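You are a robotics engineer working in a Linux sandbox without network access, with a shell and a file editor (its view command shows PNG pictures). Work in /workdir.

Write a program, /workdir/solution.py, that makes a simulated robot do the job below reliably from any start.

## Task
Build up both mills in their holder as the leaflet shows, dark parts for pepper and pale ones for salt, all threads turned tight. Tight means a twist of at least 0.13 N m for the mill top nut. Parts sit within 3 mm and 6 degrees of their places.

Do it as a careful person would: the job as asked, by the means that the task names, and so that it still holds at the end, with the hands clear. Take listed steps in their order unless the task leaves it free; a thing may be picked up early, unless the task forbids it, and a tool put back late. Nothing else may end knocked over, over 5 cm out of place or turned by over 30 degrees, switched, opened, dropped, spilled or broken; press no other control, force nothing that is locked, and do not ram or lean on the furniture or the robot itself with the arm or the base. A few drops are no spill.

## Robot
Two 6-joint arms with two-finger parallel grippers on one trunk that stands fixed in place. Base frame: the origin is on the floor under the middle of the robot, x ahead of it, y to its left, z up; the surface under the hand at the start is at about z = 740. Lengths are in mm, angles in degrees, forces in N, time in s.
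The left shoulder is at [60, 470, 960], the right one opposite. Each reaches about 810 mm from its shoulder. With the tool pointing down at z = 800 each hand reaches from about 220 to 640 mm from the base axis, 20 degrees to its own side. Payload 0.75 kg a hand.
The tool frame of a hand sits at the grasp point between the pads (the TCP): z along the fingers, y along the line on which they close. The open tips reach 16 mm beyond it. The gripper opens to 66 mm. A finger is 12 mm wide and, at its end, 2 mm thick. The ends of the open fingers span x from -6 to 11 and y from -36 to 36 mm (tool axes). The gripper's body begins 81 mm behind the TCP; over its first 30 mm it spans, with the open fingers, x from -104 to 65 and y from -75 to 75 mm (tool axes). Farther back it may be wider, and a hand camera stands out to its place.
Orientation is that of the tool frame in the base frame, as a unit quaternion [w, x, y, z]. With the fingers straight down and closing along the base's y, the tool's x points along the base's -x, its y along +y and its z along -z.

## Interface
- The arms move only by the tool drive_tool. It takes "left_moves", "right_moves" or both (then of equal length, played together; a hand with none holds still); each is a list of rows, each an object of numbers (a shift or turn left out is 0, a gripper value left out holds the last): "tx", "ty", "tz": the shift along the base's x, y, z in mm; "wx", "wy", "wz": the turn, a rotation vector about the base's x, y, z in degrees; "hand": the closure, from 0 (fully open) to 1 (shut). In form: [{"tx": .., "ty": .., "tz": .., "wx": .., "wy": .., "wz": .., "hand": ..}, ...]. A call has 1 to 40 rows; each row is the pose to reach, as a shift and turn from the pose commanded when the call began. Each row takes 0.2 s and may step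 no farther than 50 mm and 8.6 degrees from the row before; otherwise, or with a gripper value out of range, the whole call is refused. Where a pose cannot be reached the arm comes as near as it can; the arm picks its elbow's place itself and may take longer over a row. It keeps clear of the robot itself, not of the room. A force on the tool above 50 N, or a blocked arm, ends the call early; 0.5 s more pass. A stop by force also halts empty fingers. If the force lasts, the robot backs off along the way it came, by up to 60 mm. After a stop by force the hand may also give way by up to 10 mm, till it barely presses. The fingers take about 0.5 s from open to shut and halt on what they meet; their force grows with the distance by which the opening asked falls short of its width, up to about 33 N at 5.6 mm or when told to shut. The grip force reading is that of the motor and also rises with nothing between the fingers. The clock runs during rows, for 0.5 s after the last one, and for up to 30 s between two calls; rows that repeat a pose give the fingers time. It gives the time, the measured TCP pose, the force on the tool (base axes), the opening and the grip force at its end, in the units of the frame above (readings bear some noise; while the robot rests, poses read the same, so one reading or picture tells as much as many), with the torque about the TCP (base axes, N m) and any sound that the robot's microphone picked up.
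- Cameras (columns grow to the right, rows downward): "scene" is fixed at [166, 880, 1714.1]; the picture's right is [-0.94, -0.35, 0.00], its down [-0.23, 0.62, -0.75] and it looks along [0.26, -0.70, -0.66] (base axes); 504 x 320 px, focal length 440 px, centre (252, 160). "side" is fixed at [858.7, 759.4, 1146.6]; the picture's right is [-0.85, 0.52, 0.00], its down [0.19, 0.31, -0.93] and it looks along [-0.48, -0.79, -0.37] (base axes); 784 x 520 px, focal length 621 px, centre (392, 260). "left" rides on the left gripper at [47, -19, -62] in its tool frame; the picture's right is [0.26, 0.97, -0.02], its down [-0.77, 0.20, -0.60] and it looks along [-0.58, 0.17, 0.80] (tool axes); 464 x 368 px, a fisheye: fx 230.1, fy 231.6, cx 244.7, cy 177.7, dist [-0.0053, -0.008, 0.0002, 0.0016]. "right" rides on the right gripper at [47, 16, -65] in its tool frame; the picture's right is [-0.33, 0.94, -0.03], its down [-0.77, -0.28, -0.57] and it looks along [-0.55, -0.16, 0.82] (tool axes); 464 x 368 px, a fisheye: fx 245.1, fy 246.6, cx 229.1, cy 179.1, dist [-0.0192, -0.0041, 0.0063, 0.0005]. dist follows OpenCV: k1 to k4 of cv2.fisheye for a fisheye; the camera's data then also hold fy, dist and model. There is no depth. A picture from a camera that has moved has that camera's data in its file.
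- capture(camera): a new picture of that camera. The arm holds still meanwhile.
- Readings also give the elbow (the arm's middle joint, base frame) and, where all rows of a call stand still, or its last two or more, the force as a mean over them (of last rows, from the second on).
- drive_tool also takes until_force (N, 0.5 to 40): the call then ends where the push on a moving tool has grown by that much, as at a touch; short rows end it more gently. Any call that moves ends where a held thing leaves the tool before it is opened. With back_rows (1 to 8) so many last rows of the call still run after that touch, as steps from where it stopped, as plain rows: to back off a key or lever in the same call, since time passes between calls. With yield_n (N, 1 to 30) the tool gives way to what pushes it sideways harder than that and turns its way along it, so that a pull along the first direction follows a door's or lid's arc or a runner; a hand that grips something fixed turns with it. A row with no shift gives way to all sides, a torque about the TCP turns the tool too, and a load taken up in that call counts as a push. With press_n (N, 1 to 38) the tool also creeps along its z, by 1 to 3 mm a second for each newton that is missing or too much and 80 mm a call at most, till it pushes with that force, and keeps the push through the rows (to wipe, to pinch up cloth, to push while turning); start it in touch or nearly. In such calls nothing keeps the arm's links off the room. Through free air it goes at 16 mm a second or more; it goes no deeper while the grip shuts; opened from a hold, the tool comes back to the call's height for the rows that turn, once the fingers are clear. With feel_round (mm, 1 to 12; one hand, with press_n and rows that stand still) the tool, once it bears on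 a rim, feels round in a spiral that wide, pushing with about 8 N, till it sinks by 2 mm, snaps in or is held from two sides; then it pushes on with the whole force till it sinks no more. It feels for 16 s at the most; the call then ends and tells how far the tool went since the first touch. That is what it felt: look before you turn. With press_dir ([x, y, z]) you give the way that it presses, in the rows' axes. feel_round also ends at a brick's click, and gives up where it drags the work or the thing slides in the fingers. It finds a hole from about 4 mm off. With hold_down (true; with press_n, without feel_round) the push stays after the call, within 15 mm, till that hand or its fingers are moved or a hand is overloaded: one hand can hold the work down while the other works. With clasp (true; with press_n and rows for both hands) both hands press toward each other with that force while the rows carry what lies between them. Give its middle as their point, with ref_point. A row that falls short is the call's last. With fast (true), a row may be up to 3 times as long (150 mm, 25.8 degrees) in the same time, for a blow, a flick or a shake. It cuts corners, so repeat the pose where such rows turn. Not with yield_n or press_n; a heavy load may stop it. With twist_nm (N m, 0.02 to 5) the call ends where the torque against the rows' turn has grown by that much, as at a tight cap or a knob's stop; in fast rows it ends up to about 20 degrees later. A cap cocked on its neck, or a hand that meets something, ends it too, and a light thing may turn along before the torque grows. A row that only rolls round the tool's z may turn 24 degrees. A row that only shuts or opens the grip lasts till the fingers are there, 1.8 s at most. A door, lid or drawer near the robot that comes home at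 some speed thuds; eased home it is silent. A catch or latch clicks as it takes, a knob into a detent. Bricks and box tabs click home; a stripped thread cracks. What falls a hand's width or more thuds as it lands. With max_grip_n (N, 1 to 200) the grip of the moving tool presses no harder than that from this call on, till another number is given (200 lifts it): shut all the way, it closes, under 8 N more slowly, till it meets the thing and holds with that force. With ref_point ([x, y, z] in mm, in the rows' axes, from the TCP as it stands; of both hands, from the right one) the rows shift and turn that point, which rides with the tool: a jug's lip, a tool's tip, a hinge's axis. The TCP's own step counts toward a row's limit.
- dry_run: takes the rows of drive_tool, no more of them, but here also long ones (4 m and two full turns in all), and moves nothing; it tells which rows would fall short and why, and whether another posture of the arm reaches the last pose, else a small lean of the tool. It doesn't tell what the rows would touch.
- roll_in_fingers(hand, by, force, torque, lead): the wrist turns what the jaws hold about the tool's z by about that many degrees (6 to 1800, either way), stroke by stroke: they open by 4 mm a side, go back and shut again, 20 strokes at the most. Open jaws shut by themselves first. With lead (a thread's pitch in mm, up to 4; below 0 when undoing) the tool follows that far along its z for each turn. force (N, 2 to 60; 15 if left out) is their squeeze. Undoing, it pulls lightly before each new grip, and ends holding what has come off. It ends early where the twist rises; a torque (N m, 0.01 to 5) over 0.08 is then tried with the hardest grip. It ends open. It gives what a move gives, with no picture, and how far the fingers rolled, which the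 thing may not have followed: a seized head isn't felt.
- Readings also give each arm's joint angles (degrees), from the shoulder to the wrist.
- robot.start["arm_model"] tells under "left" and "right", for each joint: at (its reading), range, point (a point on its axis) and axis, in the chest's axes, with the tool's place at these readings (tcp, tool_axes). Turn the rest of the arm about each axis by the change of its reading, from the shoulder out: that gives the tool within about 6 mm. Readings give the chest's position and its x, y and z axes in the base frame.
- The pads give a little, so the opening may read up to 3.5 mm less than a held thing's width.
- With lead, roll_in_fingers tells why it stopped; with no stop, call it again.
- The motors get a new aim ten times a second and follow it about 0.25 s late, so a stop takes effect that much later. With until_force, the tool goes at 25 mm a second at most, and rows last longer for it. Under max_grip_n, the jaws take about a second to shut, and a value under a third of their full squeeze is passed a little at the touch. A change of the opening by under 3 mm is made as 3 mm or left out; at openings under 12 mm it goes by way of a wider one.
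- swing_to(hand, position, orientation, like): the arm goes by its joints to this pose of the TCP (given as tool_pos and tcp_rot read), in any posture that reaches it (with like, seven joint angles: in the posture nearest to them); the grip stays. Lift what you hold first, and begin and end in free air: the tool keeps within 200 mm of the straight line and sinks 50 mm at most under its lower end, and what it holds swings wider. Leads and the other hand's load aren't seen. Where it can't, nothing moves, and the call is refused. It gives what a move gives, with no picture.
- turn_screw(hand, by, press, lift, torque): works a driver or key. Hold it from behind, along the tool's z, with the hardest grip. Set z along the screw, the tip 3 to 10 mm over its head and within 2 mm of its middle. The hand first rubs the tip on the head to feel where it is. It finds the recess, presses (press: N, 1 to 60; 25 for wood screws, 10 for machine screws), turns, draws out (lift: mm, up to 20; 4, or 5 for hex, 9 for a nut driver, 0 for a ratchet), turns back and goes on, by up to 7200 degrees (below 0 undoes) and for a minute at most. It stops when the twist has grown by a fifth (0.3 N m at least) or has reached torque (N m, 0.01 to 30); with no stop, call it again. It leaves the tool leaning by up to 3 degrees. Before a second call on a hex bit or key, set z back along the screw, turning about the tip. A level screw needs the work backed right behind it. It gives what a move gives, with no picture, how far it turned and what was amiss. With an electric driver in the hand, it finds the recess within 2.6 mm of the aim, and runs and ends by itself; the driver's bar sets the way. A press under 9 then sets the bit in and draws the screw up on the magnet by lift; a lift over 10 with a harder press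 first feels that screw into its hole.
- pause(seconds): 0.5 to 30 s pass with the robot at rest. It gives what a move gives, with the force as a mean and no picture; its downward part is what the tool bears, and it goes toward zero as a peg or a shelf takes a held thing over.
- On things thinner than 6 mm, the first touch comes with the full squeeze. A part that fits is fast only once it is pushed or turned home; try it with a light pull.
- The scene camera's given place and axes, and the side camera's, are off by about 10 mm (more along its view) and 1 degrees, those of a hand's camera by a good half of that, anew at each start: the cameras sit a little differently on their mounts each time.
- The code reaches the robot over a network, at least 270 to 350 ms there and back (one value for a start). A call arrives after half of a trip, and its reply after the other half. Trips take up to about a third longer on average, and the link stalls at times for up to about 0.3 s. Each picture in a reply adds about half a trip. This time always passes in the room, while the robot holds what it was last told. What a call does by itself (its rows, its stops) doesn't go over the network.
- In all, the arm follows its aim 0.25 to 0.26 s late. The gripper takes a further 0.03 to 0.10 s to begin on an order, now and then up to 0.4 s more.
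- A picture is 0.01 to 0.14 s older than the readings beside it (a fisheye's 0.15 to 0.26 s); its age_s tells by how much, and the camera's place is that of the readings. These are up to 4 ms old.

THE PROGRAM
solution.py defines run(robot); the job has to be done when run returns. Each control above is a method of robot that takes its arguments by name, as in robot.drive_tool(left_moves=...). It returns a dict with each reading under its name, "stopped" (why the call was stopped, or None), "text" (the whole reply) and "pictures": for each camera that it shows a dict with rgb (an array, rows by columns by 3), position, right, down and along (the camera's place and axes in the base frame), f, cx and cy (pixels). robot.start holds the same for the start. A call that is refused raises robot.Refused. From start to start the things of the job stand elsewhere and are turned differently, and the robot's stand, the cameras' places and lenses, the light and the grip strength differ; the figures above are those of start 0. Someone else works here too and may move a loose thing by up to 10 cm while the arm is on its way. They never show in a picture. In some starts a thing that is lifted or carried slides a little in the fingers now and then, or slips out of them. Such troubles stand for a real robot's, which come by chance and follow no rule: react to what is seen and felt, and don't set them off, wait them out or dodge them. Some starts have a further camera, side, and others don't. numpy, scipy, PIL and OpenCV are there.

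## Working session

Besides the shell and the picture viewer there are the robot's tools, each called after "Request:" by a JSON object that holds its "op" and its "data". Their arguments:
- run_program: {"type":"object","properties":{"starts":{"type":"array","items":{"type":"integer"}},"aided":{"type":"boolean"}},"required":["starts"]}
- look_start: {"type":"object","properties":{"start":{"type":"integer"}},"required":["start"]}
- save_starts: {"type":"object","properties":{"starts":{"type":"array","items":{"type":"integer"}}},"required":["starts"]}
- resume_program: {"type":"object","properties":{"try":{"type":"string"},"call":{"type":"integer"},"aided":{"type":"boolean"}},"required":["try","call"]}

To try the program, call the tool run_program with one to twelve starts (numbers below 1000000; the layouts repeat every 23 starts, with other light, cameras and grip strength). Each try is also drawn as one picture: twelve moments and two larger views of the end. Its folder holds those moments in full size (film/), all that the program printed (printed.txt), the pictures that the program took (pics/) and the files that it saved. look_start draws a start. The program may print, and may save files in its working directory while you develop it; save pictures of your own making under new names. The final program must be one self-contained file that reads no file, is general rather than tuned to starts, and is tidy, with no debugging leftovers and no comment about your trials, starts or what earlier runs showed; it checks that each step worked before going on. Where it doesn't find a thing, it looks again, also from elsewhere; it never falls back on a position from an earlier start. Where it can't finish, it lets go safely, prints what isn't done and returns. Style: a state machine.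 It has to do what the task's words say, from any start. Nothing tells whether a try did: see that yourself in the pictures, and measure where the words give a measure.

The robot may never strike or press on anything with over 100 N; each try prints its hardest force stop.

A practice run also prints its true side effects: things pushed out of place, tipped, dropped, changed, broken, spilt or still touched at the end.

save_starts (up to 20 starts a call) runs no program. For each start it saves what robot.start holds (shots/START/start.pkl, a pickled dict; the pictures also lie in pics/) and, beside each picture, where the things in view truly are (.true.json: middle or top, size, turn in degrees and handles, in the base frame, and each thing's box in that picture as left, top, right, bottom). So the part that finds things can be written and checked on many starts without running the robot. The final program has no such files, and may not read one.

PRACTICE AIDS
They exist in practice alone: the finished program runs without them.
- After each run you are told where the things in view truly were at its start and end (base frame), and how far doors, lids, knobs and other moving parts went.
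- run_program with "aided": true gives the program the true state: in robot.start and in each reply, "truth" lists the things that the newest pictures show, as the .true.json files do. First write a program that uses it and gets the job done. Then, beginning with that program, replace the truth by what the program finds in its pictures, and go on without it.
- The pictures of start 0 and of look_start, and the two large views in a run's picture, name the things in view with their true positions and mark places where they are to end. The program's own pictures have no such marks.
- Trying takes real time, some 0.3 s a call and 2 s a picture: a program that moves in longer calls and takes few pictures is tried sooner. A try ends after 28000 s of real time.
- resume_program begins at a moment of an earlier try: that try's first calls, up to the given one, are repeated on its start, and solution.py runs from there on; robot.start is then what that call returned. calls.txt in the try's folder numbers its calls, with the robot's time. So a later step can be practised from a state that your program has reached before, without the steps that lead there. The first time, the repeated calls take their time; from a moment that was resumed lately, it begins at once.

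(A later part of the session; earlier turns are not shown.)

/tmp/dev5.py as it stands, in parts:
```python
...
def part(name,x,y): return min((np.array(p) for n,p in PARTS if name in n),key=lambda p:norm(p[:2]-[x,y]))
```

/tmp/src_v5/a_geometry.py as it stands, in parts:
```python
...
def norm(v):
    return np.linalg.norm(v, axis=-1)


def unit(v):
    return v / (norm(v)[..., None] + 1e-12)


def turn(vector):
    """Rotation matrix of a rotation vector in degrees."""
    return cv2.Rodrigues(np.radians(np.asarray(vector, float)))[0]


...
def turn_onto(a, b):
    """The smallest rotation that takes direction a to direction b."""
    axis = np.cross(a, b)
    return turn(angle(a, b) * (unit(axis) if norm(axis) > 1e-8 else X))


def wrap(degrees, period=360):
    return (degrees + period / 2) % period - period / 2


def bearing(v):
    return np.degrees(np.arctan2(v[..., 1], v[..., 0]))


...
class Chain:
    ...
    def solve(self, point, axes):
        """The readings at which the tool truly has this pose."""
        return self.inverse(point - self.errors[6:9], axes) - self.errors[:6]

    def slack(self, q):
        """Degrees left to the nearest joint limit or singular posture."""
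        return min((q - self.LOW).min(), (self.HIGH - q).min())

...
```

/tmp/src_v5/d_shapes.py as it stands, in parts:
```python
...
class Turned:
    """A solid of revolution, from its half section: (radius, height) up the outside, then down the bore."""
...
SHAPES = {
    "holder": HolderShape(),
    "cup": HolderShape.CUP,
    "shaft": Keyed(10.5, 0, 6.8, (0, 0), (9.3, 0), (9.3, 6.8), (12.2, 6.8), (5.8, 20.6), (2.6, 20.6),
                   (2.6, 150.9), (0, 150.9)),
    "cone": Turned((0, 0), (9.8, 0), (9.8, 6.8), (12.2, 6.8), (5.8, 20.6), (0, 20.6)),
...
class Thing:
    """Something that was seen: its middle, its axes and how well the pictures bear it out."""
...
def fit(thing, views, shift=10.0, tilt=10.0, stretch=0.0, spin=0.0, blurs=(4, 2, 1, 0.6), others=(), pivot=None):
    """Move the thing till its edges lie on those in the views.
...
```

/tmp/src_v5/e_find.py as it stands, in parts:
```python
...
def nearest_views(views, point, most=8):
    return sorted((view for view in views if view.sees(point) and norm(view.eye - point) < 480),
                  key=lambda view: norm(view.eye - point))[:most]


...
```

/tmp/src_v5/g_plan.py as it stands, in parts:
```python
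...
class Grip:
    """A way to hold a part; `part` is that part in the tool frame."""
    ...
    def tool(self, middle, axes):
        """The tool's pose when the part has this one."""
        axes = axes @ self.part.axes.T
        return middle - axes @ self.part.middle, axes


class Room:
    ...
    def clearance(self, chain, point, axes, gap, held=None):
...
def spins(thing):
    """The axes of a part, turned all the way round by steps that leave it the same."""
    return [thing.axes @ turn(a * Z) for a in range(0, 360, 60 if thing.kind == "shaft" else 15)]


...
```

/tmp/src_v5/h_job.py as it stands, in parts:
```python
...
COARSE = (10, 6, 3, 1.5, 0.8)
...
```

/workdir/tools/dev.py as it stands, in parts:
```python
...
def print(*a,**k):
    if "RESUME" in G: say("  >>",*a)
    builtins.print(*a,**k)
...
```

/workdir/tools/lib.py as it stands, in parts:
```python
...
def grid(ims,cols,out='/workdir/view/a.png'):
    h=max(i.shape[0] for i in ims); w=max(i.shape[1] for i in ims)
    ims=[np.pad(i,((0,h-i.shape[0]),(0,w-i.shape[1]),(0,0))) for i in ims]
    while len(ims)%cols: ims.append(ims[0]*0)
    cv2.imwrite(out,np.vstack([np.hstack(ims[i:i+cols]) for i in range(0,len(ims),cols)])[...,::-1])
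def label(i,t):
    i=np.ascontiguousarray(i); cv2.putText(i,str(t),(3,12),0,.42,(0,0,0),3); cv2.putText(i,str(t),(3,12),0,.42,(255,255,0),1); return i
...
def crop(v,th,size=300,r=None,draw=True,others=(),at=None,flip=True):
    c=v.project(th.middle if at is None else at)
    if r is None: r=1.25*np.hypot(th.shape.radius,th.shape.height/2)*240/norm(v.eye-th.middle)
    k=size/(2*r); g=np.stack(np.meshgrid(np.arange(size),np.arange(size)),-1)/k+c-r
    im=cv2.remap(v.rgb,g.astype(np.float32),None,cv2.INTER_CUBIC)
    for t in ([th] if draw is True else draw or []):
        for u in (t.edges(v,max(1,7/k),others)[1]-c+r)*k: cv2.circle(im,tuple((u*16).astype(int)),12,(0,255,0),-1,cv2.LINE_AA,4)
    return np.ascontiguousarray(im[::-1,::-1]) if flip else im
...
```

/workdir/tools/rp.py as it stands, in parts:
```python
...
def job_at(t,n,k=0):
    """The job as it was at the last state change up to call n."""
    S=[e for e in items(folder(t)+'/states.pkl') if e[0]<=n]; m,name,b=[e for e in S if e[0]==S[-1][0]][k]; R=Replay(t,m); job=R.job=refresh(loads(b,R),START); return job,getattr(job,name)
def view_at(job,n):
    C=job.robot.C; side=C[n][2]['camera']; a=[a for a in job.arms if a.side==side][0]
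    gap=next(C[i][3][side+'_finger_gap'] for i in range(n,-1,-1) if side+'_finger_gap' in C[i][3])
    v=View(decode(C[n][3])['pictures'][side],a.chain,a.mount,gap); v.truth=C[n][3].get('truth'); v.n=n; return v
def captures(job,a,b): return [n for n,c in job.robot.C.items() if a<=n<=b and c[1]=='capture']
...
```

Request:
{"op": "run_program", "data": {"starts": [7,8,10,13,11,16,18,19], "aided": true}}

```text
start 7: the program ran to its end; ended at 2141 s after 1300 calls; force stops 0; side effects: none; picture: runs/038_start7/film.png
truly, at the start (base frame, mm): mill holder middle [540.0, -50.0, 753.0], turned -3.0 degrees; pepper grinder shaft middle [583.0, 180.0, 822.0], turned -69.0 degrees; pepper grinder ring middle [499.0, -230.0, 754.0], turned 48.0 degrees; mill spring middle [621.0, 201.0, 760.0], turned -31.0 degrees; pepper mill body middle [427.0, 363.0, 789.0], turned 24.0 degrees; shaft guide middle [528.0, 380.0, 747.0], turned -18.0 degrees; pepper mill head middle [412.0, 251.0, 764.0], turned -103.0 degrees; salt grinder shaft middle [620.0, -187.0, 822.0], turned -60.0 degrees; salt grinder ring middle [570.0, -223.0, 754.0], turned -23.0 degrees; mill spring middle [518.0, -384.0, 760.0], turned -117.0 degrees; salt mill body middle [396.0, -155.0, 763.0], turned 49.0 degrees; shaft guide middle [478.0, 227.0, 755.0], turned -149.0 degrees; salt mill head middle [462.0, -400.0, 756.0], turned 13.0 degrees; mill top nut middle [557.0, 303.0, 756.0], turned -127.0 degrees; mill top nut middle [695.0, -407.0, 748.0], turned 91.0 degrees; parts board middle [567.0, -271.0, 750.0], turned -74.0 degrees
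truly, at the end (base frame, mm): mill holder middle [537.0, -51.0, 753.0], turned -3.0 degrees; pepper grinder shaft middle [485.0, -43.0, 828.0], turned -127.0 degrees; pepper grinder ring middle [485.0, -43.0, 768.0], turned 72.0 degrees; mill spring middle [590.0, -49.0, 787.0], turned -156.0 degrees; pepper mill body middle [486.0, -43.0, 810.0], turned -55.0 degrees; shaft guide middle [486.0, -43.0, 862.0], turned -123.0 degrees; pepper mill head middle [486.0, -43.0, 876.0], turned -153.0 degrees; salt grinder shaft middle [589.0, -48.0, 828.0], turned -7.0 degrees; salt grinder ring middle [589.0, -48.0, 768.0], turned 33.0 degrees; mill spring middle [486.0, -43.0, 787.0], turned 98.0 degrees; salt mill body middle [589.0, -49.0, 810.0], turned -4.0 degrees; shaft guide middle [589.0, -49.0, 862.0], turned -100.0 degrees; salt mill head middle [588.0, -49.0, 876.0], turned 115.0 degrees; mill top nut middle [485.0, -43.0, 903.0], turned -15.0 degrees; mill top nut middle [589.0, -48.0, 903.0], turned -156.0 degrees; parts board middle [528.0, 225.0, 750.0], turned -80.0 degrees
tow: the holder isn't where it should be
aim: the shaft isn't where it was
pepper nut: tight, the wrist read 0.32 N m
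salt nut: tight, the wrist read 0.29 N m
put_back: the holder isn't where it should be
pepper mill: built up and tight
salt mill: built up and tight

start 8: the program ran to its end; ended at 2296 s after 1365 calls; force stops 0; side effects: none; picture: runs/038_start8/film.png
truly, at the start (base frame, mm): mill holder middle [552.0, -46.0, 759.0], turned 120.0 degrees; pepper grinder shaft middle [634.0, 120.0, 829.0], turned -11.0 degrees; pepper grinder ring middle [449.0, 371.0, 753.0], turned -144.0 degrees; mill spring middle [631.0, 210.0, 766.0], turned -50.0 degrees; pepper mill body middle [583.0, 247.0, 803.0], turned -10.0 degrees; shaft guide middle [491.0, 146.0, 761.0], turned 36.0 degrees; pepper mill head middle [425.0, 129.0, 766.0], turned 74.0 degrees; salt grinder shaft middle [593.0, -248.0, 829.0], turned -81.0 degrees; salt grinder ring middle [384.0, -390.0, 758.0], turned 159.0 degrees; mill spring middle [513.0, -242.0, 766.0], turned -83.0 degrees; salt mill body middle [676.0, -301.0, 770.0], turned -104.0 degrees; shaft guide middle [382.0, -319.0, 759.0], turned 50.0 degrees; salt mill head middle [493.0, -303.0, 770.0], turned -58.0 degrees; mill top nut middle [535.0, 348.0, 754.0], turned 27.0 degrees; mill top nut middle [543.0, -433.0, 757.0], turned -17.0 degrees; parts board middle [506.0, -301.0, 755.0], turned -101.0 degrees
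truly, at the end (base frame, mm): mill holder middle [300.0, -8.0, 759.0], turned 121.0 degrees; pepper grinder shaft middle [324.0, -55.0, 836.0], turned -120.0 degrees; pepper grinder ring middle [324.0, -55.0, 774.0], turned -158.0 degrees; mill spring middle [269.0, 36.0, 794.0], turned -74.0 degrees; pepper mill body middle [324.0, -55.0, 817.0], turned -178.0 degrees; shaft guide middle [269.0, 36.0, 870.0], turned -9.0 degrees; pepper mill head middle [325.0, -55.0, 885.0], turned 32.0 degrees; salt grinder shaft middle [268.0, 35.0, 836.0], turned 56.0 degrees; salt grinder ring middle [268.0, 35.0, 774.0], turned -48.0 degrees; mill spring middle [323.0, -56.0, 794.0], turned -39.0 degrees; salt mill body middle [268.0, 36.0, 817.0], turned 91.0 degrees; shaft guide middle [324.0, -55.0, 870.0], turned 153.0 degrees; salt mill head middle [269.0, 36.0, 885.0], turned 2.0 degrees; mill top nut middle [268.0, 35.0, 912.0], turned -165.0 degrees; mill top nut middle [459.0, -445.0, 754.0], turned -129.0 degrees; parts board middle [506.0, -301.0, 755.0], turned -101.0 degrees
pick: the guide isn't in the fingers
salt nut: tight, the wrist read 0.27 N m
rearrange: the nut can't be gripped
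rearrange: the nut can't be gripped
pick: the nut isn't where it was
rearrange: the nut can't be gripped
dev stop start 13

start 10: the program ran to its end; ended at 1358 s after 768 calls; force stops 0; side effects: none; picture: runs/038_start10/film.png
truly, at the start (base frame, mm): mill holder middle [557.0, -28.0, 755.0], turned -61.0 degrees; pepper grinder shaft middle [575.0, 144.0, 822.0], turned -56.0 degrees; pepper grinder ring middle [484.0, 376.0, 748.0], turned -7.0 degrees; mill spring middle [565.0, 174.0, 761.0], turned -95.0 degrees; pepper mill body middle [458.0, 238.0, 797.0], turned 156.0 degrees; shaft guide middle [535.0, 309.0, 756.0], turned -167.0 degrees; pepper mill head middle [414.0, 189.0, 765.0], turned 13.0 degrees; salt grinder shaft middle [633.0, -209.0, 822.0], turned 72.0 degrees; salt grinder ring middle [468.0, -185.0, 748.0], turned 12.0 degrees; mill spring middle [618.0, -300.0, 761.0], turned 136.0 degrees; salt mill body middle [672.0, -470.0, 764.0], turned -171.0 degrees; shaft guide middle [460.0, -263.0, 756.0], turned 107.0 degrees; salt mill head middle [531.0, -388.0, 765.0], turned 29.0 degrees; mill top nut middle [532.0, 116.0, 757.0], turned 113.0 degrees; mill top nut middle [556.0, -319.0, 757.0], turned 30.0 degrees; parts board middle [511.0, 217.0, 751.0], turned -97.0 degrees
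truly, at the end (base frame, mm): mill holder middle [320.0, 4.0, 755.0], turned -60.0 degrees; pepper grinder shaft middle [299.0, 51.0, 828.0], turned 180.0 degrees; pepper grinder ring middle [298.0, 50.0, 769.0], turned -23.0 degrees; mill spring middle [348.0, -37.0, 788.0], turned -116.0 degrees; pepper mill body middle [458.0, 238.0, 797.0], turned 156.0 degrees; shaft guide middle [535.0, 309.0, 756.0], turned -167.0 degrees; pepper mill head middle [414.0, 189.0, 765.0], turned 13.0 degrees; salt grinder shaft middle [348.0, -38.0, 828.0], turned 180.0 degrees; salt grinder ring middle [348.0, -39.0, 769.0], turned 41.0 degrees; mill spring middle [269.0, -50.0, 746.0], turned 74.0 degrees; salt mill body middle [672.0, -470.0, 764.0], turned -171.0 degrees; shaft guide middle [461.0, -263.0, 756.0], turned 107.0 degrees; salt mill head middle [531.0, -388.0, 765.0], turned 29.0 degrees; mill top nut middle [532.0, 116.0, 757.0], turned 113.0 degrees; mill top nut middle [556.0, -319.0, 757.0], turned 30.0 degrees; parts board middle [511.0, 217.0, 751.0], turned -97.0 degrees
check: the spring isn't on its mill
check: the spring isn't on its mill
choose: a spring isn't to be seen
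choose: a spring isn't to be seen
choose: a spring isn't to be seen
choose: a spring isn't to be seen
dev stop start 5

start 13: the program ran to its end; ended at 2145 s after 1270 calls; force stops 0; side effects: none; picture: runs/038_start13/film.png
truly, at the start (base frame, mm): mill holder middle [518.0, -84.0, 756.0], turned -172.0 degrees; pepper grinder shaft middle [595.0, 124.0, 826.0], turned -160.0 degrees; pepper grinder ring middle [487.0, 332.0, 749.0], turned -172.0 degrees; mill spring middle [541.0, 143.0, 763.0], turned -32.0 degrees; pepper mill body middle [570.0, 262.0, 800.0], turned -156.0 degrees; shaft guide middle [482.0, 110.0, 757.0], turned 113.0 degrees; pepper mill head middle [407.0, 316.0, 759.0], turned 175.0 degrees; salt grinder shaft middle [684.0, -281.0, 826.0], turned 72.0 degrees; salt grinder ring middle [653.0, -207.0, 749.0], turned 170.0 degrees; mill spring middle [596.0, -294.0, 763.0], turned 59.0 degrees; salt mill body middle [749.0, -406.0, 782.0], turned 86.0 degrees; shaft guide middle [573.0, -231.0, 757.0], turned -116.0 degrees; salt mill head middle [564.0, -336.0, 766.0], turned 113.0 degrees; mill top nut middle [493.0, 235.0, 758.0], turned -43.0 degrees; mill top nut middle [469.0, -269.0, 750.0], turned -168.0 degrees; parts board middle [596.0, -334.0, 752.0], turned -101.0 degrees
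truly, at the end (base frame, mm): mill holder middle [515.0, -88.0, 756.0], turned -172.0 degrees; pepper grinder shaft middle [569.0, -85.0, 833.0], turned 63.0 degrees; pepper grinder ring middle [570.0, -85.0, 770.0], turned 172.0 degrees; mill spring middle [464.0, -100.0, 791.0], turned -60.0 degrees; pepper mill body middle [570.0, -85.0, 814.0], turned 147.0 degrees; shaft guide middle [570.0, -84.0, 868.0], turned 80.0 degrees; pepper mill head middle [570.0, -84.0, 883.0], turned -167.0 degrees; salt grinder shaft middle [463.0, -99.0, 833.0], turned -112.0 degrees; salt grinder ring middle [462.0, -99.0, 770.0], turned -70.0 degrees; mill spring middle [570.0, -85.0, 791.0], turned 130.0 degrees; salt mill body middle [463.0, -99.0, 814.0], turned 166.0 degrees; shaft guide middle [463.0, -98.0, 868.0], turned -44.0 degrees; salt mill head middle [463.0, -98.0, 883.0], turned -151.0 degrees; mill top nut middle [463.0, -99.0, 910.0], turned -63.0 degrees; mill top nut middle [569.0, -85.0, 910.0], turned 42.0 degrees; parts board middle [507.0, 178.0, 752.0], turned -80.0 degrees
pick: the ring isn't in the fingers
salt nut: tight, the wrist read 0.27 N m
pepper nut: tight, the wrist read 0.31 N m
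put_back: the holder isn't where it should be
pepper mill: built up and tight
salt mill: built up and tight

start 11: the program ran to its end; ended at 1629 s after 1037 calls; force stops 0; side effects: none; picture: runs/038_start11/film.png
truly, at the start (base frame, mm): mill holder middle [532.0, -167.0, 752.0], turned -7.0 degrees; pepper grinder shaft middle [596.0, -362.0, 821.0], turned 177.0 degrees; pepper grinder ring middle [527.0, 243.0, 745.0], turned -103.0 degrees; mill spring middle [479.0, 250.0, 751.0], turned 166.0 degrees; pepper mill body middle [451.0, -489.0, 795.0], turned 111.0 degrees; shaft guide middle [497.0, 16.0, 753.0], turned -142.0 degrees; pepper mill head middle [583.0, 166.0, 762.0], turned 33.0 degrees; salt grinder shaft middle [635.0, -19.0, 821.0], turned -36.0 degrees; salt grinder ring middle [478.0, -286.0, 745.0], turned 150.0 degrees; mill spring middle [428.0, -450.0, 758.0], turned 37.0 degrees; salt mill body middle [683.0, 127.0, 795.0], turned 60.0 degrees; shaft guide middle [417.0, -387.0, 753.0], turned 79.0 degrees; salt mill head middle [525.0, -434.0, 762.0], turned 37.0 degrees; mill top nut middle [619.0, 89.0, 754.0], turned -91.0 degrees; mill top nut middle [552.0, -535.0, 754.0], turned -177.0 degrees; parts board middle [579.0, 65.0, 748.0], turned -105.0 degrees
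truly, at the end (base frame, mm): mill holder middle [533.0, -174.0, 752.0], turned -7.0 degrees; pepper grinder shaft middle [481.0, -162.0, 828.0], turned -11.0 degrees; pepper grinder ring middle [481.0, -161.0, 766.0], turned -152.0 degrees; mill spring middle [481.0, -161.0, 786.0], turned 154.0 degrees; pepper mill body middle [481.0, -162.0, 809.0], turned 162.0 degrees; shaft guide middle [481.0, -162.0, 862.0], turned -108.0 degrees; pepper mill head middle [481.0, -162.0, 877.0], turned -7.0 degrees; salt grinder shaft middle [586.0, -176.0, 828.0], turned 48.0 degrees; salt grinder ring middle [586.0, -175.0, 766.0], turned -157.0 degrees; mill spring middle [586.0, -175.0, 786.0], turned 136.0 degrees; salt mill body middle [585.0, -175.0, 809.0], turned 23.0 degrees; shaft guide middle [586.0, -175.0, 862.0], turned -126.0 degrees; salt mill head middle [586.0, -175.0, 877.0], turned 104.0 degrees; mill top nut middle [481.0, -162.0, 904.0], turned -180.0 degrees; mill top nut middle [586.0, -176.0, 904.0], turned -179.0 degrees; parts board middle [514.0, -421.0, 748.0], turned -96.0 degrees
lower: no clear way for the hand
pepper nut: tight, the wrist read 0.35 N m
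salt nut: tight, the wrist read 0.39 N m
pepper mill: built up and tight
salt mill: built up and tight

start 16: the program ran to its end; ended at 2131 s after 1227 calls; force stops 0; side effects: none; picture: runs/038_start16/film.png
truly, at the start (base frame, mm): mill holder middle [503.0, -99.0, 745.0], turned 152.0 degrees; pepper grinder shaft middle [664.0, 83.0, 813.0], turned 139.0 degrees; pepper grinder ring middle [606.0, 177.0, 746.0], turned 4.0 degrees; mill spring middle [600.0, 330.0, 744.0], turned -10.0 degrees; pepper mill body middle [555.0, 72.0, 788.0], turned 18.0 degrees; shaft guide middle [472.0, 211.0, 747.0], turned 175.0 degrees; pepper mill head middle [616.0, 253.0, 756.0], turned -129.0 degrees; salt grinder shaft middle [624.0, -326.0, 813.0], turned 47.0 degrees; salt grinder ring middle [491.0, -265.0, 746.0], turned -1.0 degrees; mill spring middle [414.0, -444.0, 744.0], turned 32.0 degrees; salt mill body middle [591.0, -396.0, 788.0], turned -38.0 degrees; shaft guide middle [401.0, -364.0, 744.0], turned 97.0 degrees; salt mill head middle [571.0, -443.0, 756.0], turned 93.0 degrees; mill top nut middle [661.0, 126.0, 747.0], turned 87.0 degrees; mill top nut middle [510.0, -392.0, 747.0], turned -176.0 degrees; parts board middle [532.0, -360.0, 742.0], turned -112.0 degrees
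truly, at the end (base frame, mm): mill holder middle [324.0, -1.0, 745.0], turned 147.0 degrees; pepper grinder shaft middle [365.0, -33.0, 819.0], turned 87.0 degrees; pepper grinder ring middle [364.0, -32.0, 759.0], turned -44.0 degrees; mill spring middle [278.0, 23.0, 779.0], turned -61.0 degrees; pepper mill body middle [365.0, -33.0, 801.0], turned -16.0 degrees; shaft guide middle [278.0, 23.0, 852.0], turned 97.0 degrees; pepper mill head middle [366.0, -33.0, 867.0], turned -179.0 degrees; salt grinder shaft middle [278.0, 23.0, 819.0], turned -159.0 degrees; salt grinder ring middle [278.0, 24.0, 759.0], turned 45.0 degrees; mill spring middle [365.0, -33.0, 779.0], turned 152.0 degrees; salt mill body middle [278.0, 23.0, 801.0], turned 52.0 degrees; shaft guide middle [365.0, -32.0, 852.0], turned 74.0 degrees; salt mill head middle [278.0, 22.0, 867.0], turned -122.0 degrees; mill top nut middle [736.0, 121.0, 743.0], turned 94.0 degrees; mill top nut middle [278.0, 23.0, 893.0], turned 32.0 degrees; parts board middle [533.0, -360.0, 742.0], turned -112.0 degrees
rearrange: the spring can't be gripped
lift: stopped in row 5 (left hand): the held thing left the tool; the commanded pose is now the measured one
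salt nut: tight, the wrist read 0.28 N m
pick: the nut isn't in the fingers
rearrange: the nut can't be gripped
pick: the nut isn't in the fingers
rearrange: the nut can't be gripped
dev stop start 13

start 18: the program ran to its end; ended at 2025 s after 1186 calls; force stops 0; side effects: none; picture: runs/038_start18/film.png
truly, at the start (base frame, mm): mill holder middle [557.0, -3.0, 745.0], turned -95.0 degrees; pepper grinder shaft middle [613.0, -179.0, 816.0], turned -76.0 degrees; pepper grinder ring middle [466.0, 240.0, 746.0], turned 15.0 degrees; mill spring middle [611.0, 389.0, 744.0], turned 121.0 degrees; pepper mill body middle [491.0, -356.0, 790.0], turned 99.0 degrees; shaft guide middle [487.0, 422.0, 739.0], turned 84.0 degrees; pepper mill head middle [612.0, -310.0, 756.0], turned 90.0 degrees; salt grinder shaft middle [585.0, 177.0, 816.0], turned -173.0 degrees; salt grinder ring middle [563.0, -252.0, 746.0], turned -25.0 degrees; mill spring middle [507.0, -131.0, 744.0], turned -170.0 degrees; salt mill body middle [504.0, 170.0, 790.0], turned 17.0 degrees; shaft guide middle [464.0, -271.0, 747.0], turned -104.0 degrees; salt mill head middle [494.0, 356.0, 756.0], turned 50.0 degrees; mill top nut middle [436.0, 186.0, 747.0], turned -140.0 degrees; mill top nut middle [648.0, -370.0, 741.0], turned 54.0 degrees; parts board middle [515.0, 253.0, 741.0], turned -96.0 degrees
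truly, at the end (base frame, mm): mill holder middle [312.0, 4.0, 745.0], turned -95.0 degrees; pepper grinder shaft middle [321.0, 57.0, 823.0], turned -98.0 degrees; pepper grinder ring middle [321.0, 57.0, 760.0], turned 9.0 degrees; mill spring middle [322.0, 58.0, 781.0], turned 51.0 degrees; pepper mill body middle [322.0, 58.0, 804.0], turned 157.0 degrees; shaft guide middle [321.0, 58.0, 858.0], turned 28.0 degrees; pepper mill head middle [321.0, 58.0, 873.0], turned 174.0 degrees; salt grinder shaft middle [312.0, -51.0, 823.0], turned 144.0 degrees; salt grinder ring middle [312.0, -51.0, 760.0], turned 24.0 degrees; mill spring middle [313.0, -51.0, 781.0], turned -133.0 degrees; salt mill body middle [312.0, -50.0, 804.0], turned -6.0 degrees; shaft guide middle [312.0, -51.0, 858.0], turned -95.0 degrees; salt mill head middle [312.0, -51.0, 873.0], turned -31.0 degrees; mill top nut middle [321.0, 58.0, 901.0], turned -149.0 degrees; mill top nut middle [648.0, -370.0, 741.0], turned 54.0 degrees; parts board middle [515.0, 253.0, 741.0], turned -96.0 degrees
choose: a shaft isn't to be seen
pick: the ring isn't in the fingers
pepper nut: tight, the wrist read 0.28 N m
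rearrange: the nut can't be gripped
rearrange: the nut can't be gripped
pick: the nut isn't where it was
rearrange: the nut can't be gripped
dev stop start 13

start 19: the program ran to its end; ended at 855 s after 441 calls; force stops 0; side effects: none; picture: runs/038_start19/film.png
truly, at the start (base frame, mm): mill holder middle [537.0, -53.0, 749.0], turned -152.0 degrees; pepper grinder shaft middle [640.0, -216.0, 817.0], turned 25.0 degrees; pepper grinder ring middle [465.0, 169.0, 750.0], turned 170.0 degrees; mill spring middle [557.0, 263.0, 756.0], turned -137.0 degrees; pepper mill body middle [649.0, 316.0, 792.0], turned -16.0 degrees; shaft guide middle [660.0, 403.0, 743.0], turned -101.0 degrees; pepper mill head middle [541.0, -388.0, 759.0], turned 48.0 degrees; salt grinder shaft middle [634.0, 175.0, 817.0], turned 70.0 degrees; salt grinder ring middle [700.0, -250.0, 746.0], turned -29.0 degrees; mill spring middle [452.0, -324.0, 748.0], turned -37.0 degrees; salt mill body middle [616.0, -326.0, 792.0], turned 23.0 degrees; shaft guide middle [471.0, -235.0, 750.0], turned 163.0 degrees; salt mill head middle [491.0, 249.0, 759.0], turned 133.0 degrees; mill top nut middle [582.0, 399.0, 744.0], turned -176.0 degrees; mill top nut middle [586.0, -218.0, 751.0], turned -94.0 degrees; parts board middle [580.0, -294.0, 745.0], turned -79.0 degrees
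truly, at the end (base frame, mm): mill holder middle [321.0, 16.0, 749.0], turned -148.0 degrees; pepper grinder shaft middle [368.0, 39.0, 824.0], turned 91.0 degrees; pepper grinder ring middle [367.0, 39.0, 763.0], turned 7.0 degrees; mill spring middle [557.0, 262.0, 756.0], turned -138.0 degrees; pepper mill body middle [649.0, 316.0, 792.0], turned -16.0 degrees; shaft guide middle [660.0, 403.0, 743.0], turned -101.0 degrees; pepper mill head middle [541.0, -388.0, 759.0], turned 48.0 degrees; salt grinder shaft middle [280.0, -15.0, 824.0], turned 30.0 degrees; salt grinder ring middle [722.0, -183.0, 742.0], turned -132.0 degrees; mill spring middle [452.0, -324.0, 748.0], turned -37.0 degrees; salt mill body middle [374.0, -326.0, 784.0], turned 80.0 degrees; shaft guide middle [471.0, -235.0, 750.0], turned 163.0 degrees; salt mill head middle [491.0, 249.0, 759.0], turned 133.0 degrees; mill top nut middle [582.0, 399.0, 744.0], turned -176.0 degrees; mill top nut middle [586.0, -218.0, 751.0], turned -94.0 degrees; parts board middle [580.0, -294.0, 745.0], turned -79.0 degrees
rearrange: the ring can't be gripped
rearrange: the ring can't be gripped
rearrange: the ring can't be gripped
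rearrange: the ring can't be gripped
dev stop start 3
```

```bash
cd /workdir; f() { grep -nE "^[0-9]+ [0-9]+s choose $2\$" runs/038_start$1/dev.txt | head -1 | sed -E 's/^[0-9]+:([0-9]+) .*/\1/'; }; for s in 16 18 8; do echo == $s; tools/lg 038_start$s $(f $s 13) 2000 "survey|recover|start|choose" | uniq -c | sed -E 's/^ *1 //; s/^ +//' | cut -c1-170; done; echo == 19; tools/lg 038_start19 $(f 19 3) 2000 "survey|recover|start|choose" | uniq -c | sed -E 's/^ *1 //; s/^ +//; s/loose.*(rings[^ ]*).*/\1/' | cut -c1-170
```

```text
== 16
1001 rearrange 13
1001 pick 13 left pepper nut None [656.5 129.8 744.7] pitch 36 h 10 aside
1008 pick nut [656.5 129.2 745.2] mv [-0. -0.6 0.5] tilt 1.7 m 0.30 tf [3.5 -2.2 1.8] tilt 0
adv 1013 True (-12.1 5.9 21.6) (-6.8 3.7 11.5) (-3.9 2.1 5.8) (-1.2 0.5 3.6) (1.8 -1.3 3.5)
>> pick: the nut isn't in the fingers
loose nut(646,108)L40:0.68 holder 0.29
1082 rearrange 13
>> rearrange: the nut can't be gripped
loose nut(662,131):1.00 holder 0.31
1148 rearrange 13
1148 pick 13 left pepper nut None [661.6 130.7 744.5] pitch 42 h 10 aside
1153 pick nut [660.6 130.9 745.7] mv [-1. 0.2 1.2] tilt 0.7 m 0.31 tf [4.4 -2.9 1.3] tilt 0
adv 1158 True (-14.4 2.3 20.0) (-9.7 0.9 10.1) (-5.4 0.1 4.6) (-2.6 -0.6 3.2) (1.2 -2.5 3.6)
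>> pick: the nut isn't in the fingers
loose nut(732,124):0.74 holder 0.29
1227 rearrange 13
>> rearrange: the nut can't be gripped
== 18
946 fetch 13
950 holder holder [289.1 18.8 731.7] mv [0. 2.7 0.5] tilt 0.0 m 0.19 tf [-0.1 -2.8 13.3] tilt 0 dyaw 2
adv 958 True (12.0 -29.0 21.8) (9.2 -21.5 16.4) (5.2 -15.5 11.5) (3.8 -10.5 8.0) (2.6 -6.9 4.4) (1.1 -3.4 2.5) (1.3 -0.9 0.3) (0.2 0.6 0.2)
978 holder holder [312.7 3.9 731.] mv [-37.8 26.2 -0.6] tilt 0.0 m 0.35 tf [-0.7 0.1 14.] tilt 0 dyaw 1
978 rearrange 13
>> rearrange: the nut can't be gripped
loose nut(702,-602)L73:0.61 holder 0.27
1044 rearrange 13
>> rearrange: the nut can't be gripped
loose nut(612,-182)L38:0.77 holder 0.29
1110 pick 13 right salt nut None [612.5 -182.2 749.4] pitch 0 h 10 
1115 pick nut [613.8 -182.6 746.6] mv [1.3 -0.4 -2.9] tilt 32.8 m 0.05 tf [34.2 -187.4 -5.6] tilt 14
1115 pick 13 right salt nut None [616.8 -186.3 743.7] pitch 0 h 10 
1120 pick nut [616.9 -182.8 743.4] mv [0.1 3.6 -0.3] tilt 29.9 m 0.09 tf [31.1 -187.2 -2.4] tilt 14
>> pick: the nut isn't where it was
loose nut(728,-107)L114:0.62 holder 0.27
1186 rearrange 13
>> rearrange: the nut can't be gripped
== 8
1100 fetch 13
1105 holder holder [285.9 -11.2 745.] mv [-2.5 4.9 1.] tilt 0.0 m 0.33 tf [0.1 1.2 14.] tilt 0 dyaw 0
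adv 1113 True (7.5 -28.5 24.4) (5.0 -22.8 15.7) (2.5 -16.9 12.0) (1.3 -10.2 6.9) (1.7 -6.7 5.0) (1.1 -3.2 1.8) (1.0 -1.4 0.8) (-0.2 0.4 0.1)
1133 holder holder [301.9 -9.6 744.6] mv [-47.1 3.1 -0.4] tilt 0.0 m 0.40 tf [-1.9 1.6 14.4] tilt 0 dyaw -0
1133 rearrange 13
>> rearrange: the nut can't be gripped
loose nut(722,21)L57:0.53 holder 0.26
1199 rearrange 13
>> rearrange: the nut can't be gripped
loose nut(541,-440)L37:0.52 holder 0.26
1265 pick 13 right pepper nut None [541. -440.3 755.4] pitch 0 h 10 
1270 pick nut [540.2 -439.5 755.1] mv [-0.8 0.8 -0.3] tilt 32.7 m 0.15 tf [2.8 6.5 1.9] tilt 83
1270 rearrange 13
1270 pick 13 right pepper nut None [540.4 -437.5 755.4] pitch 48 h 10 aside
1275 pick nut [541.1 -438.8 753.4] mv [0.7 -1.3 -1.9] tilt 82.6 m 0.19 tf [1.9 5.8 3.6] tilt 83
adv 1280 True (-0.1 16.1 20.6) (0.3 10.2 11.6) (0.9 4.8 6.0) (0.1 1.4 2.1) (0.1 -0.6 0.1)
1281 lift 13
1283 held nut [1.9 -0. 10.8] mv [-0.6 -0. -0.7] tilt 85.1 m 0.08 tf [1.9 4.8 3.4] tilt 84
1283 put_aside 13 gap 22.8
1286 held nut [1.8 -0.1 10.7] mv [-0.7 -0.1 -0.8] tilt 0.1 m 0.11 tf [2.4 4.3 3.1] tilt 168
adv 1291 True (-0.3 1.8 6.8) (-0.4 1.1 2.5) (0.1 0.3 -0.9) (0.7 0.6 -2.3)
1293 pick 13 right pepper nut None [453.1 -459.6 750.5] pitch 0 h 10 
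1299 pick nut [450.7 -460.4 749.9] mv [-2.4 -0.8 -0.6] tilt 2.6 m 0.09 tf [8.3 15.4 4.1] tilt 180
>> pick: the nut isn't where it was
loose nut(686,-95)L108:0.42 holder 0.28
1365 rearrange 13
>> rearrange: the nut can't be gripped
== 19
2 214 rearrange 3
214 pick 3 right salt body salt [617.3 -328.2 791.6] pitch 10 h 86 aside
221 pick body [616.2 -327.4 792.4] mv [-1. 0.8 0.8] tilt 0.4 m 0.41 tf [-0.2 1.4 -0.4] tilt 0
adv 226 True (-1.5 -4.3 25.2) (-0.9 -1.8 14.9) (-1.5 -1.7 6.4) (-0.8 -0.6 3.0) (-1.8 0.3 -1.5)
227 lift 3
229 held body [0.5 0.5 10.4] mv [-1.1 0.5 0.2] tilt 0.4 m 0.48 tf [-1. 1.2 -0.3] tilt 0
229 put_aside 3 gap 45.6
231 held body [0. 0.2 10.9] mv [-1.6 0.2 0.8] tilt 1.2 m 0.35 tf [-2.5 1.9 0.3] tilt 1
adv 236 True (1.0 -0.6 5.7) (-0.0 -0.1 2.1) (0.8 1.0 -0.4) (1.7 1.6 -0.9)
238 pick 3 right salt ring salt [702.1 -251.6 745.3] pitch 42 h 9 
243 pick ring [703. -250. 745.7] mv [0.9 1.6 0.4] tilt 7.8 m 0.06 tf [19. 67. -3.7] tilt 0
243 rearrange 3
>> rearrange: the ring can't be gripped
rings(723,-184):0.95
309 rearrange 3
>> rearrange: the ring can't be gripped
rings(724,-184):0.91
375 rearrange 3
>> rearrange: the ring can't be gripped
rings(724,-185):0.95
441 rearrange 3
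>> rearrange: the ring can't be gripped
```

```bash
cd /workdir; tools/py <<'E'
ims=[]
def add(t,a,b,p,k=2,r=70,kind='nut'):
    job,_=job_at(t,b); V=[view_at(job,n) for n in captures(job,a,b)]; th=Thing(kind,p,np.eye(3),1)
    for v in nearest_views(V,th.middle)[:k]: ims.append(label(crop(v,th,280,r=r,draw=[]),f'{t[4:]} {v.n}'))
add('038_start16',1001,1008,[657,129,745.],r=110)
add('038_start16',1165,1227,[733,123,742.],k=1)
add('038_start19',245,309,[723,-184,742.],r=90)
add('038_start18',980,1044,[649,-370,741.],k=4,r=35)
add('038_start10',700,768,[269,-50,746.],k=1,r=50)
add('038_start8',1270,1275,[541,-438,755.],r=50)
add('038_start8',1293,1299,[458,-450,752.],r=60)
add('038_start8',1300,1365,[458,-450,752.],k=1,r=30)
grid(ims,5)
E
tools/lg 038_start10 250 500 "survey|recover|start|choose|mill |rod" | sed -E 's/loose.*(spring[^ ]*).*(spring[^ ]*).*/\1 \2/' | cut -c1-200
```

```text
250 lower 3
 adv 258 True (-1.7 1.2 128.6) (-1.3 0.1 112.7) (-1.0 -0.4 97.2) (0.6 -0.5 83.6) (0.5 -0.7 68.1) (1.0 -0.2 53.7) (1.3 -0.6 37.0) (1.6 -0.9 23.9)
259 held ring [2.4 0.1 13.] mv [-0.4 0.1 0.2] tilt 0.4 m 0.49 tf [2.4 -2. 0.5] tilt 1
 adv 262 True (0.4 0.2 20.3) (0.4 -0.2 18.7) (0.1 -0.5 16.2)
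 feel 262
264 check 3
269 check ring [346.5 -31.2 768.2] mv [-0.9 0.2 0.2] tilt 0.2 m 0.24 tf [0.5 -1.8 0.8] tilt 0
269 pick 4 right salt spring None [620.9 -298. 760.4] pitch 30 h 17 
274 pick spring [619.3 -296.7 760.6] mv [-1.6 1.3 8.2] tilt 2.4 m 0.26 tf [-1.3 -3.3 0.4] tilt 0
 glitter 0.62
 adv 279 True (-13.0 3.1 21.6) (-7.7 4.1 12.2) (-4.2 0.5 5.7) (-1.1 -0.1 2.6) (-0.2 0.2 1.0)
280 lift 4
282 held spring [3.1 -0.2 12.5] mv [-0.4 -0.2 -0.3] tilt 0.3 m 0.14 tf [-1.7 -3.4 0.7] tilt 1
282 aim 4 gap 10.6
287 held spring [2.7 -0.3 13.] mv [-0.9 -0.3 0.2] tilt 0.7 m 0.15 tf [0.6 -2.5 1.2] tilt 0
287 thread 4
 adv 298 False (0.2 -0.0 9.7) (0.1 -0.1 9.5) (-0.6 -0.4 5.7) (-0.4 0.2 3.4) (-0.4 -0.1 2.0) (-0.3 0.4 -0.6) (-0.4 -0.1 -1.8) (0.3 0.3 -3.2) (0.9 1.2 -3.5) (2.2 2.7 -3.5)
 adv 309 True (1.0 0.6 11.6) (-0.5 -1.1 8.8) (-0.5 -0.9 4.5) (-0.5 -0.8 4.4) (0.5 0.9 2.6) (-0.2 1.2 1.1) (-1.0 0.6 -1.2) (-0.9 0.5 -3.2) (-1.0 0.4 -5.9) (-0.3 0.1 -8.8)
309 lower 4
 adv 317 True (-0.3 -0.9 117.2) (0.6 -0.3 101.2) (1.3 0.0 86.6) (1.2 -0.7 71.8) (1.5 -1.6 56.6) (0.6 -0.4 43.2) (0.5 -0.7 27.6) (0.0 -1.0 12.2)
 feel 320 (-0.1 -0.8 2.3) (-0.2 0.4 -0.2) (-0.2 0.7 -2.6)
322 check 4
326 check spring [347. -32.6 786.4] mv [-0.6 -1.3 -0.2] tilt 0.3 m 0.03 tf [-10. -2.4 2.6] tilt 0
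 coils 0.12
 >> check: the spring isn't on its mill
392 check 4
397 check spring [349.2 -33.1 786.5] mv [1.8 -1.8 -0.1] tilt 0.1 m 0.11 tf [-12.2 -1.9 2.5] tilt 0
 coils 0.03
 >> check: the spring isn't on its mill
 loose bodys(676,-467)L91:1.89 bodyp(458,244):1.50 headp(414,194):1.18 guide(534,315):1.12 heads(534,-386):1.00 guide(463,-261):0.97 spring(565,178):0.66 nut(533,121):1.03 nut(560,-317):1.00 holder 0.
465 pick 4 left salt spring None [564.5 178.1 760.9] pitch 30 h 17 
470 pick spring [565.1 180.3 762.2] mv [0.5 2.1 9.2] tilt 4.2 m 0.23 tf [-0.1 -6.3 -1.2] tilt 0
 glitter 0.67
 adv 475 True (4.0 12.4 22.3) (-2.0 8.1 8.1) (0.8 3.0 6.2) (1.4 1.8 4.1) (2.1 -0.7 3.2)
476 lift 4
478 held spring [4.4 0. 13.8] mv [0.3 0. 0.5] tilt 0.8 m 0.10 tf [-0.4 -7.3 0.2] tilt 0
478 aim 4 gap 10.3
483 held spring [4.8 -0. 13.8] mv [0.7 -0. 0.6] tilt 0.2 m 0.13 tf [-2.4 -6.8 -2.1] tilt 0
483 thread 4
 adv 492 False (0.3 1.6 6.8) (0.2 1.6 6.8) (-0.1 -0.9 6.4) (1.0 -1.4 5.7) (-0.7 0.5 -0.0) (-0.7 0.5 -0.0) (-0.7 0.5 -0.0) (0.8 -1.5 -0.0)
 adv 503 True (-2.6 1.7 7.8) (-1.1 0.6 7.7) (-0.9 0.4 6.4) (0.9 -0.3 4.2) (1.1 -0.5 1.8) (0.5 0.4 -0.0) (0.5 0.5 -0.3) (1.3 -0.2 -2.2) (0.4 0.9 -6.7) (0.7 0.5 -7.5)
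```

View /workdir/view/a.png

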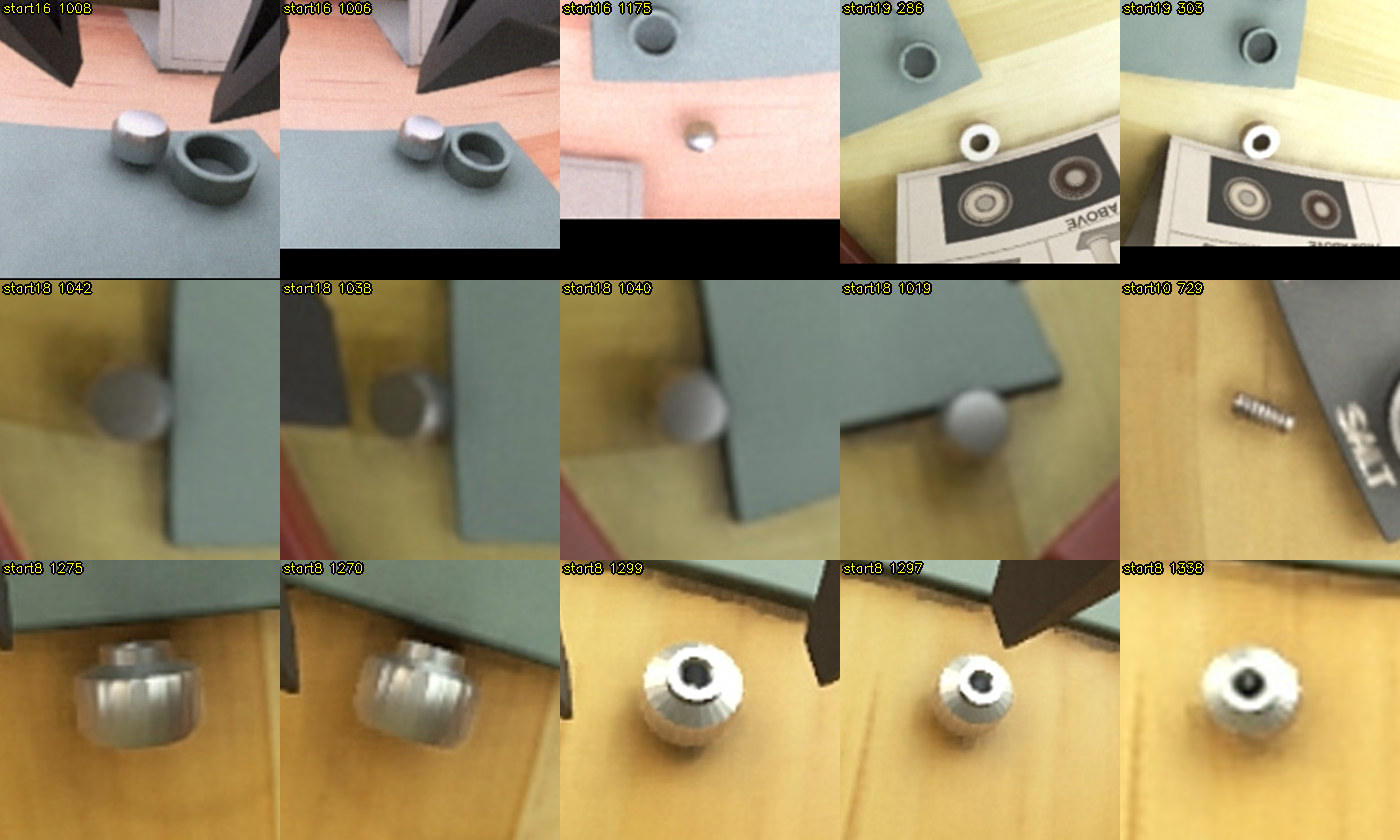

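```bash
cd /workdir; tools/py <<'E'
job,_=job_at('038_start19',309); part=[p for p in job.loose if p.kind=='ring'][0]; print(part.middle,part.floor-job.table,job.fixtures[norm(job.fixtures[:,:2]-part.middle[:2])<110][:,:2].round()[:4])
room=job.room([part],part.middle[0]); ch=job.arms[1].chain
for pitch in(30,36,42,48,54,60):
    g=Grip(part,9,pitch,0); o=[]
    for ax in spins(part):
        p,A=g.tool(part.middle,ax)
        if abs(wrap(bearing(A[:,2])-23))<25: o.append((round(bearing(A[:,2])),[round(ch.slack(ch.solve(x,A))) for x in(p,p-40*A[:,2],p+20*Z)],round(room.clearance(ch,p,A,g.open),1)))
    print(pitch,o)
job,_=job_at('038_start8',1293); ims=[]; k=job.holder.scale
new=Turned((6.3,0),(6.3,3.2),(11.2,6.2),(11.9,9),(11.8,11.7),(11,14.7),(9.6,17.6),(0,17.6),(0,10),(3.3,10),(3.3,0))
A=[view_at(job,n) for n in captures(job,1265,1275)]; B=[view_at(job,n) for n in captures(job,1293,1299)]
for sh in(SHAPES['nut'],new):
  SHAPES['nut']=sh
  for V,c,ax in((A,[541,-438.5,754],turn_onto(Z,unit(np.array([0.2,1,.12])))),(A,[541,-438.5,754],turn_onto(Z,unit(np.array([-0.2,-1,.12])))),(B,[457,-450,751],turn(180*X))):
    t=fit(Thing('nut',c,ax,k),V,3,8,blurs=COARSE); print(t.middle,round(t.tilt),round(bearing(t.axis)),round(t.margin,2))
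    if sh is new: ims+=[crop(v,t,330,r=32 if v is V[-1] else 24) for v in V[-2:]]
grid(ims[2:],4)
E
```

```text
[ 723.4 -184.3  741.8] -0.8733367063084643 [[ 658. -218.]
 [ 657. -212.]
 [ 654. -207.]
 [ 650. -204.]]
30 [(0, [-16, -13, -14], np.float64(8.5)), (15, [-16, -8, -14], np.float64(8.5)), (30, [-16, -7, -14], np.float64(8.5)), (45, [-16, -13, -14], np.float64(6.7))]
36 [(0, [-17, -3, -15], np.float64(6.9)), (15, [-17, 2, -13], np.float64(6.9)), (30, [-17, 2, -12], np.float64(6.9)), (45, [-17, -2, -15], np.float64(6.9))]
42 [(0, [-12, 2, -9], np.float64(1.3)), (15, [-6, 6, -3], np.float64(1.3)), (30, [-5, 6, -3], np.float64(2.0)), (45, [-11, 3, -8], np.float64(0.7))]
48 [(0, [-7, 4, -4], np.float64(-6.6)), (15, [-2, 2, 0], np.float64(-6.5)), (30, [-2, 1, 0], np.float64(-6.1)), (45, [-6, 5, -4], np.float64(-6.6))]
54 [(0, [-5, 5, -2], np.float64(-12.0)), (15, [-2, -3, -1], np.float64(-13.7)), (30, [-3, -5, -2], np.float64(-12.8)), (45, [-5, 5, -2], np.float64(-11.9))]
60 [(0, [-5, 4, -2], np.float64(-16.0)), (15, [-2, 2, -2], np.float64(-16.0)), (30, [-3, 1, -4], np.float64(-16.0)), (45, [-4, 5, -1], np.float64(-16.0))]
[ 540.8 -438.2  753.8] 81 81 0.18
[ 541.1 -436.5  754. ] 83 -101 0.22
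[ 455.6 -450.   755. ] 171 76 0.25
[ 540.3 -438.7  755.7] 79 86 0.21
[ 540.9 -436.7  754.2] 77 -103 0.23
[ 455.9 -449.1  754.4] 177 57 0.24
```

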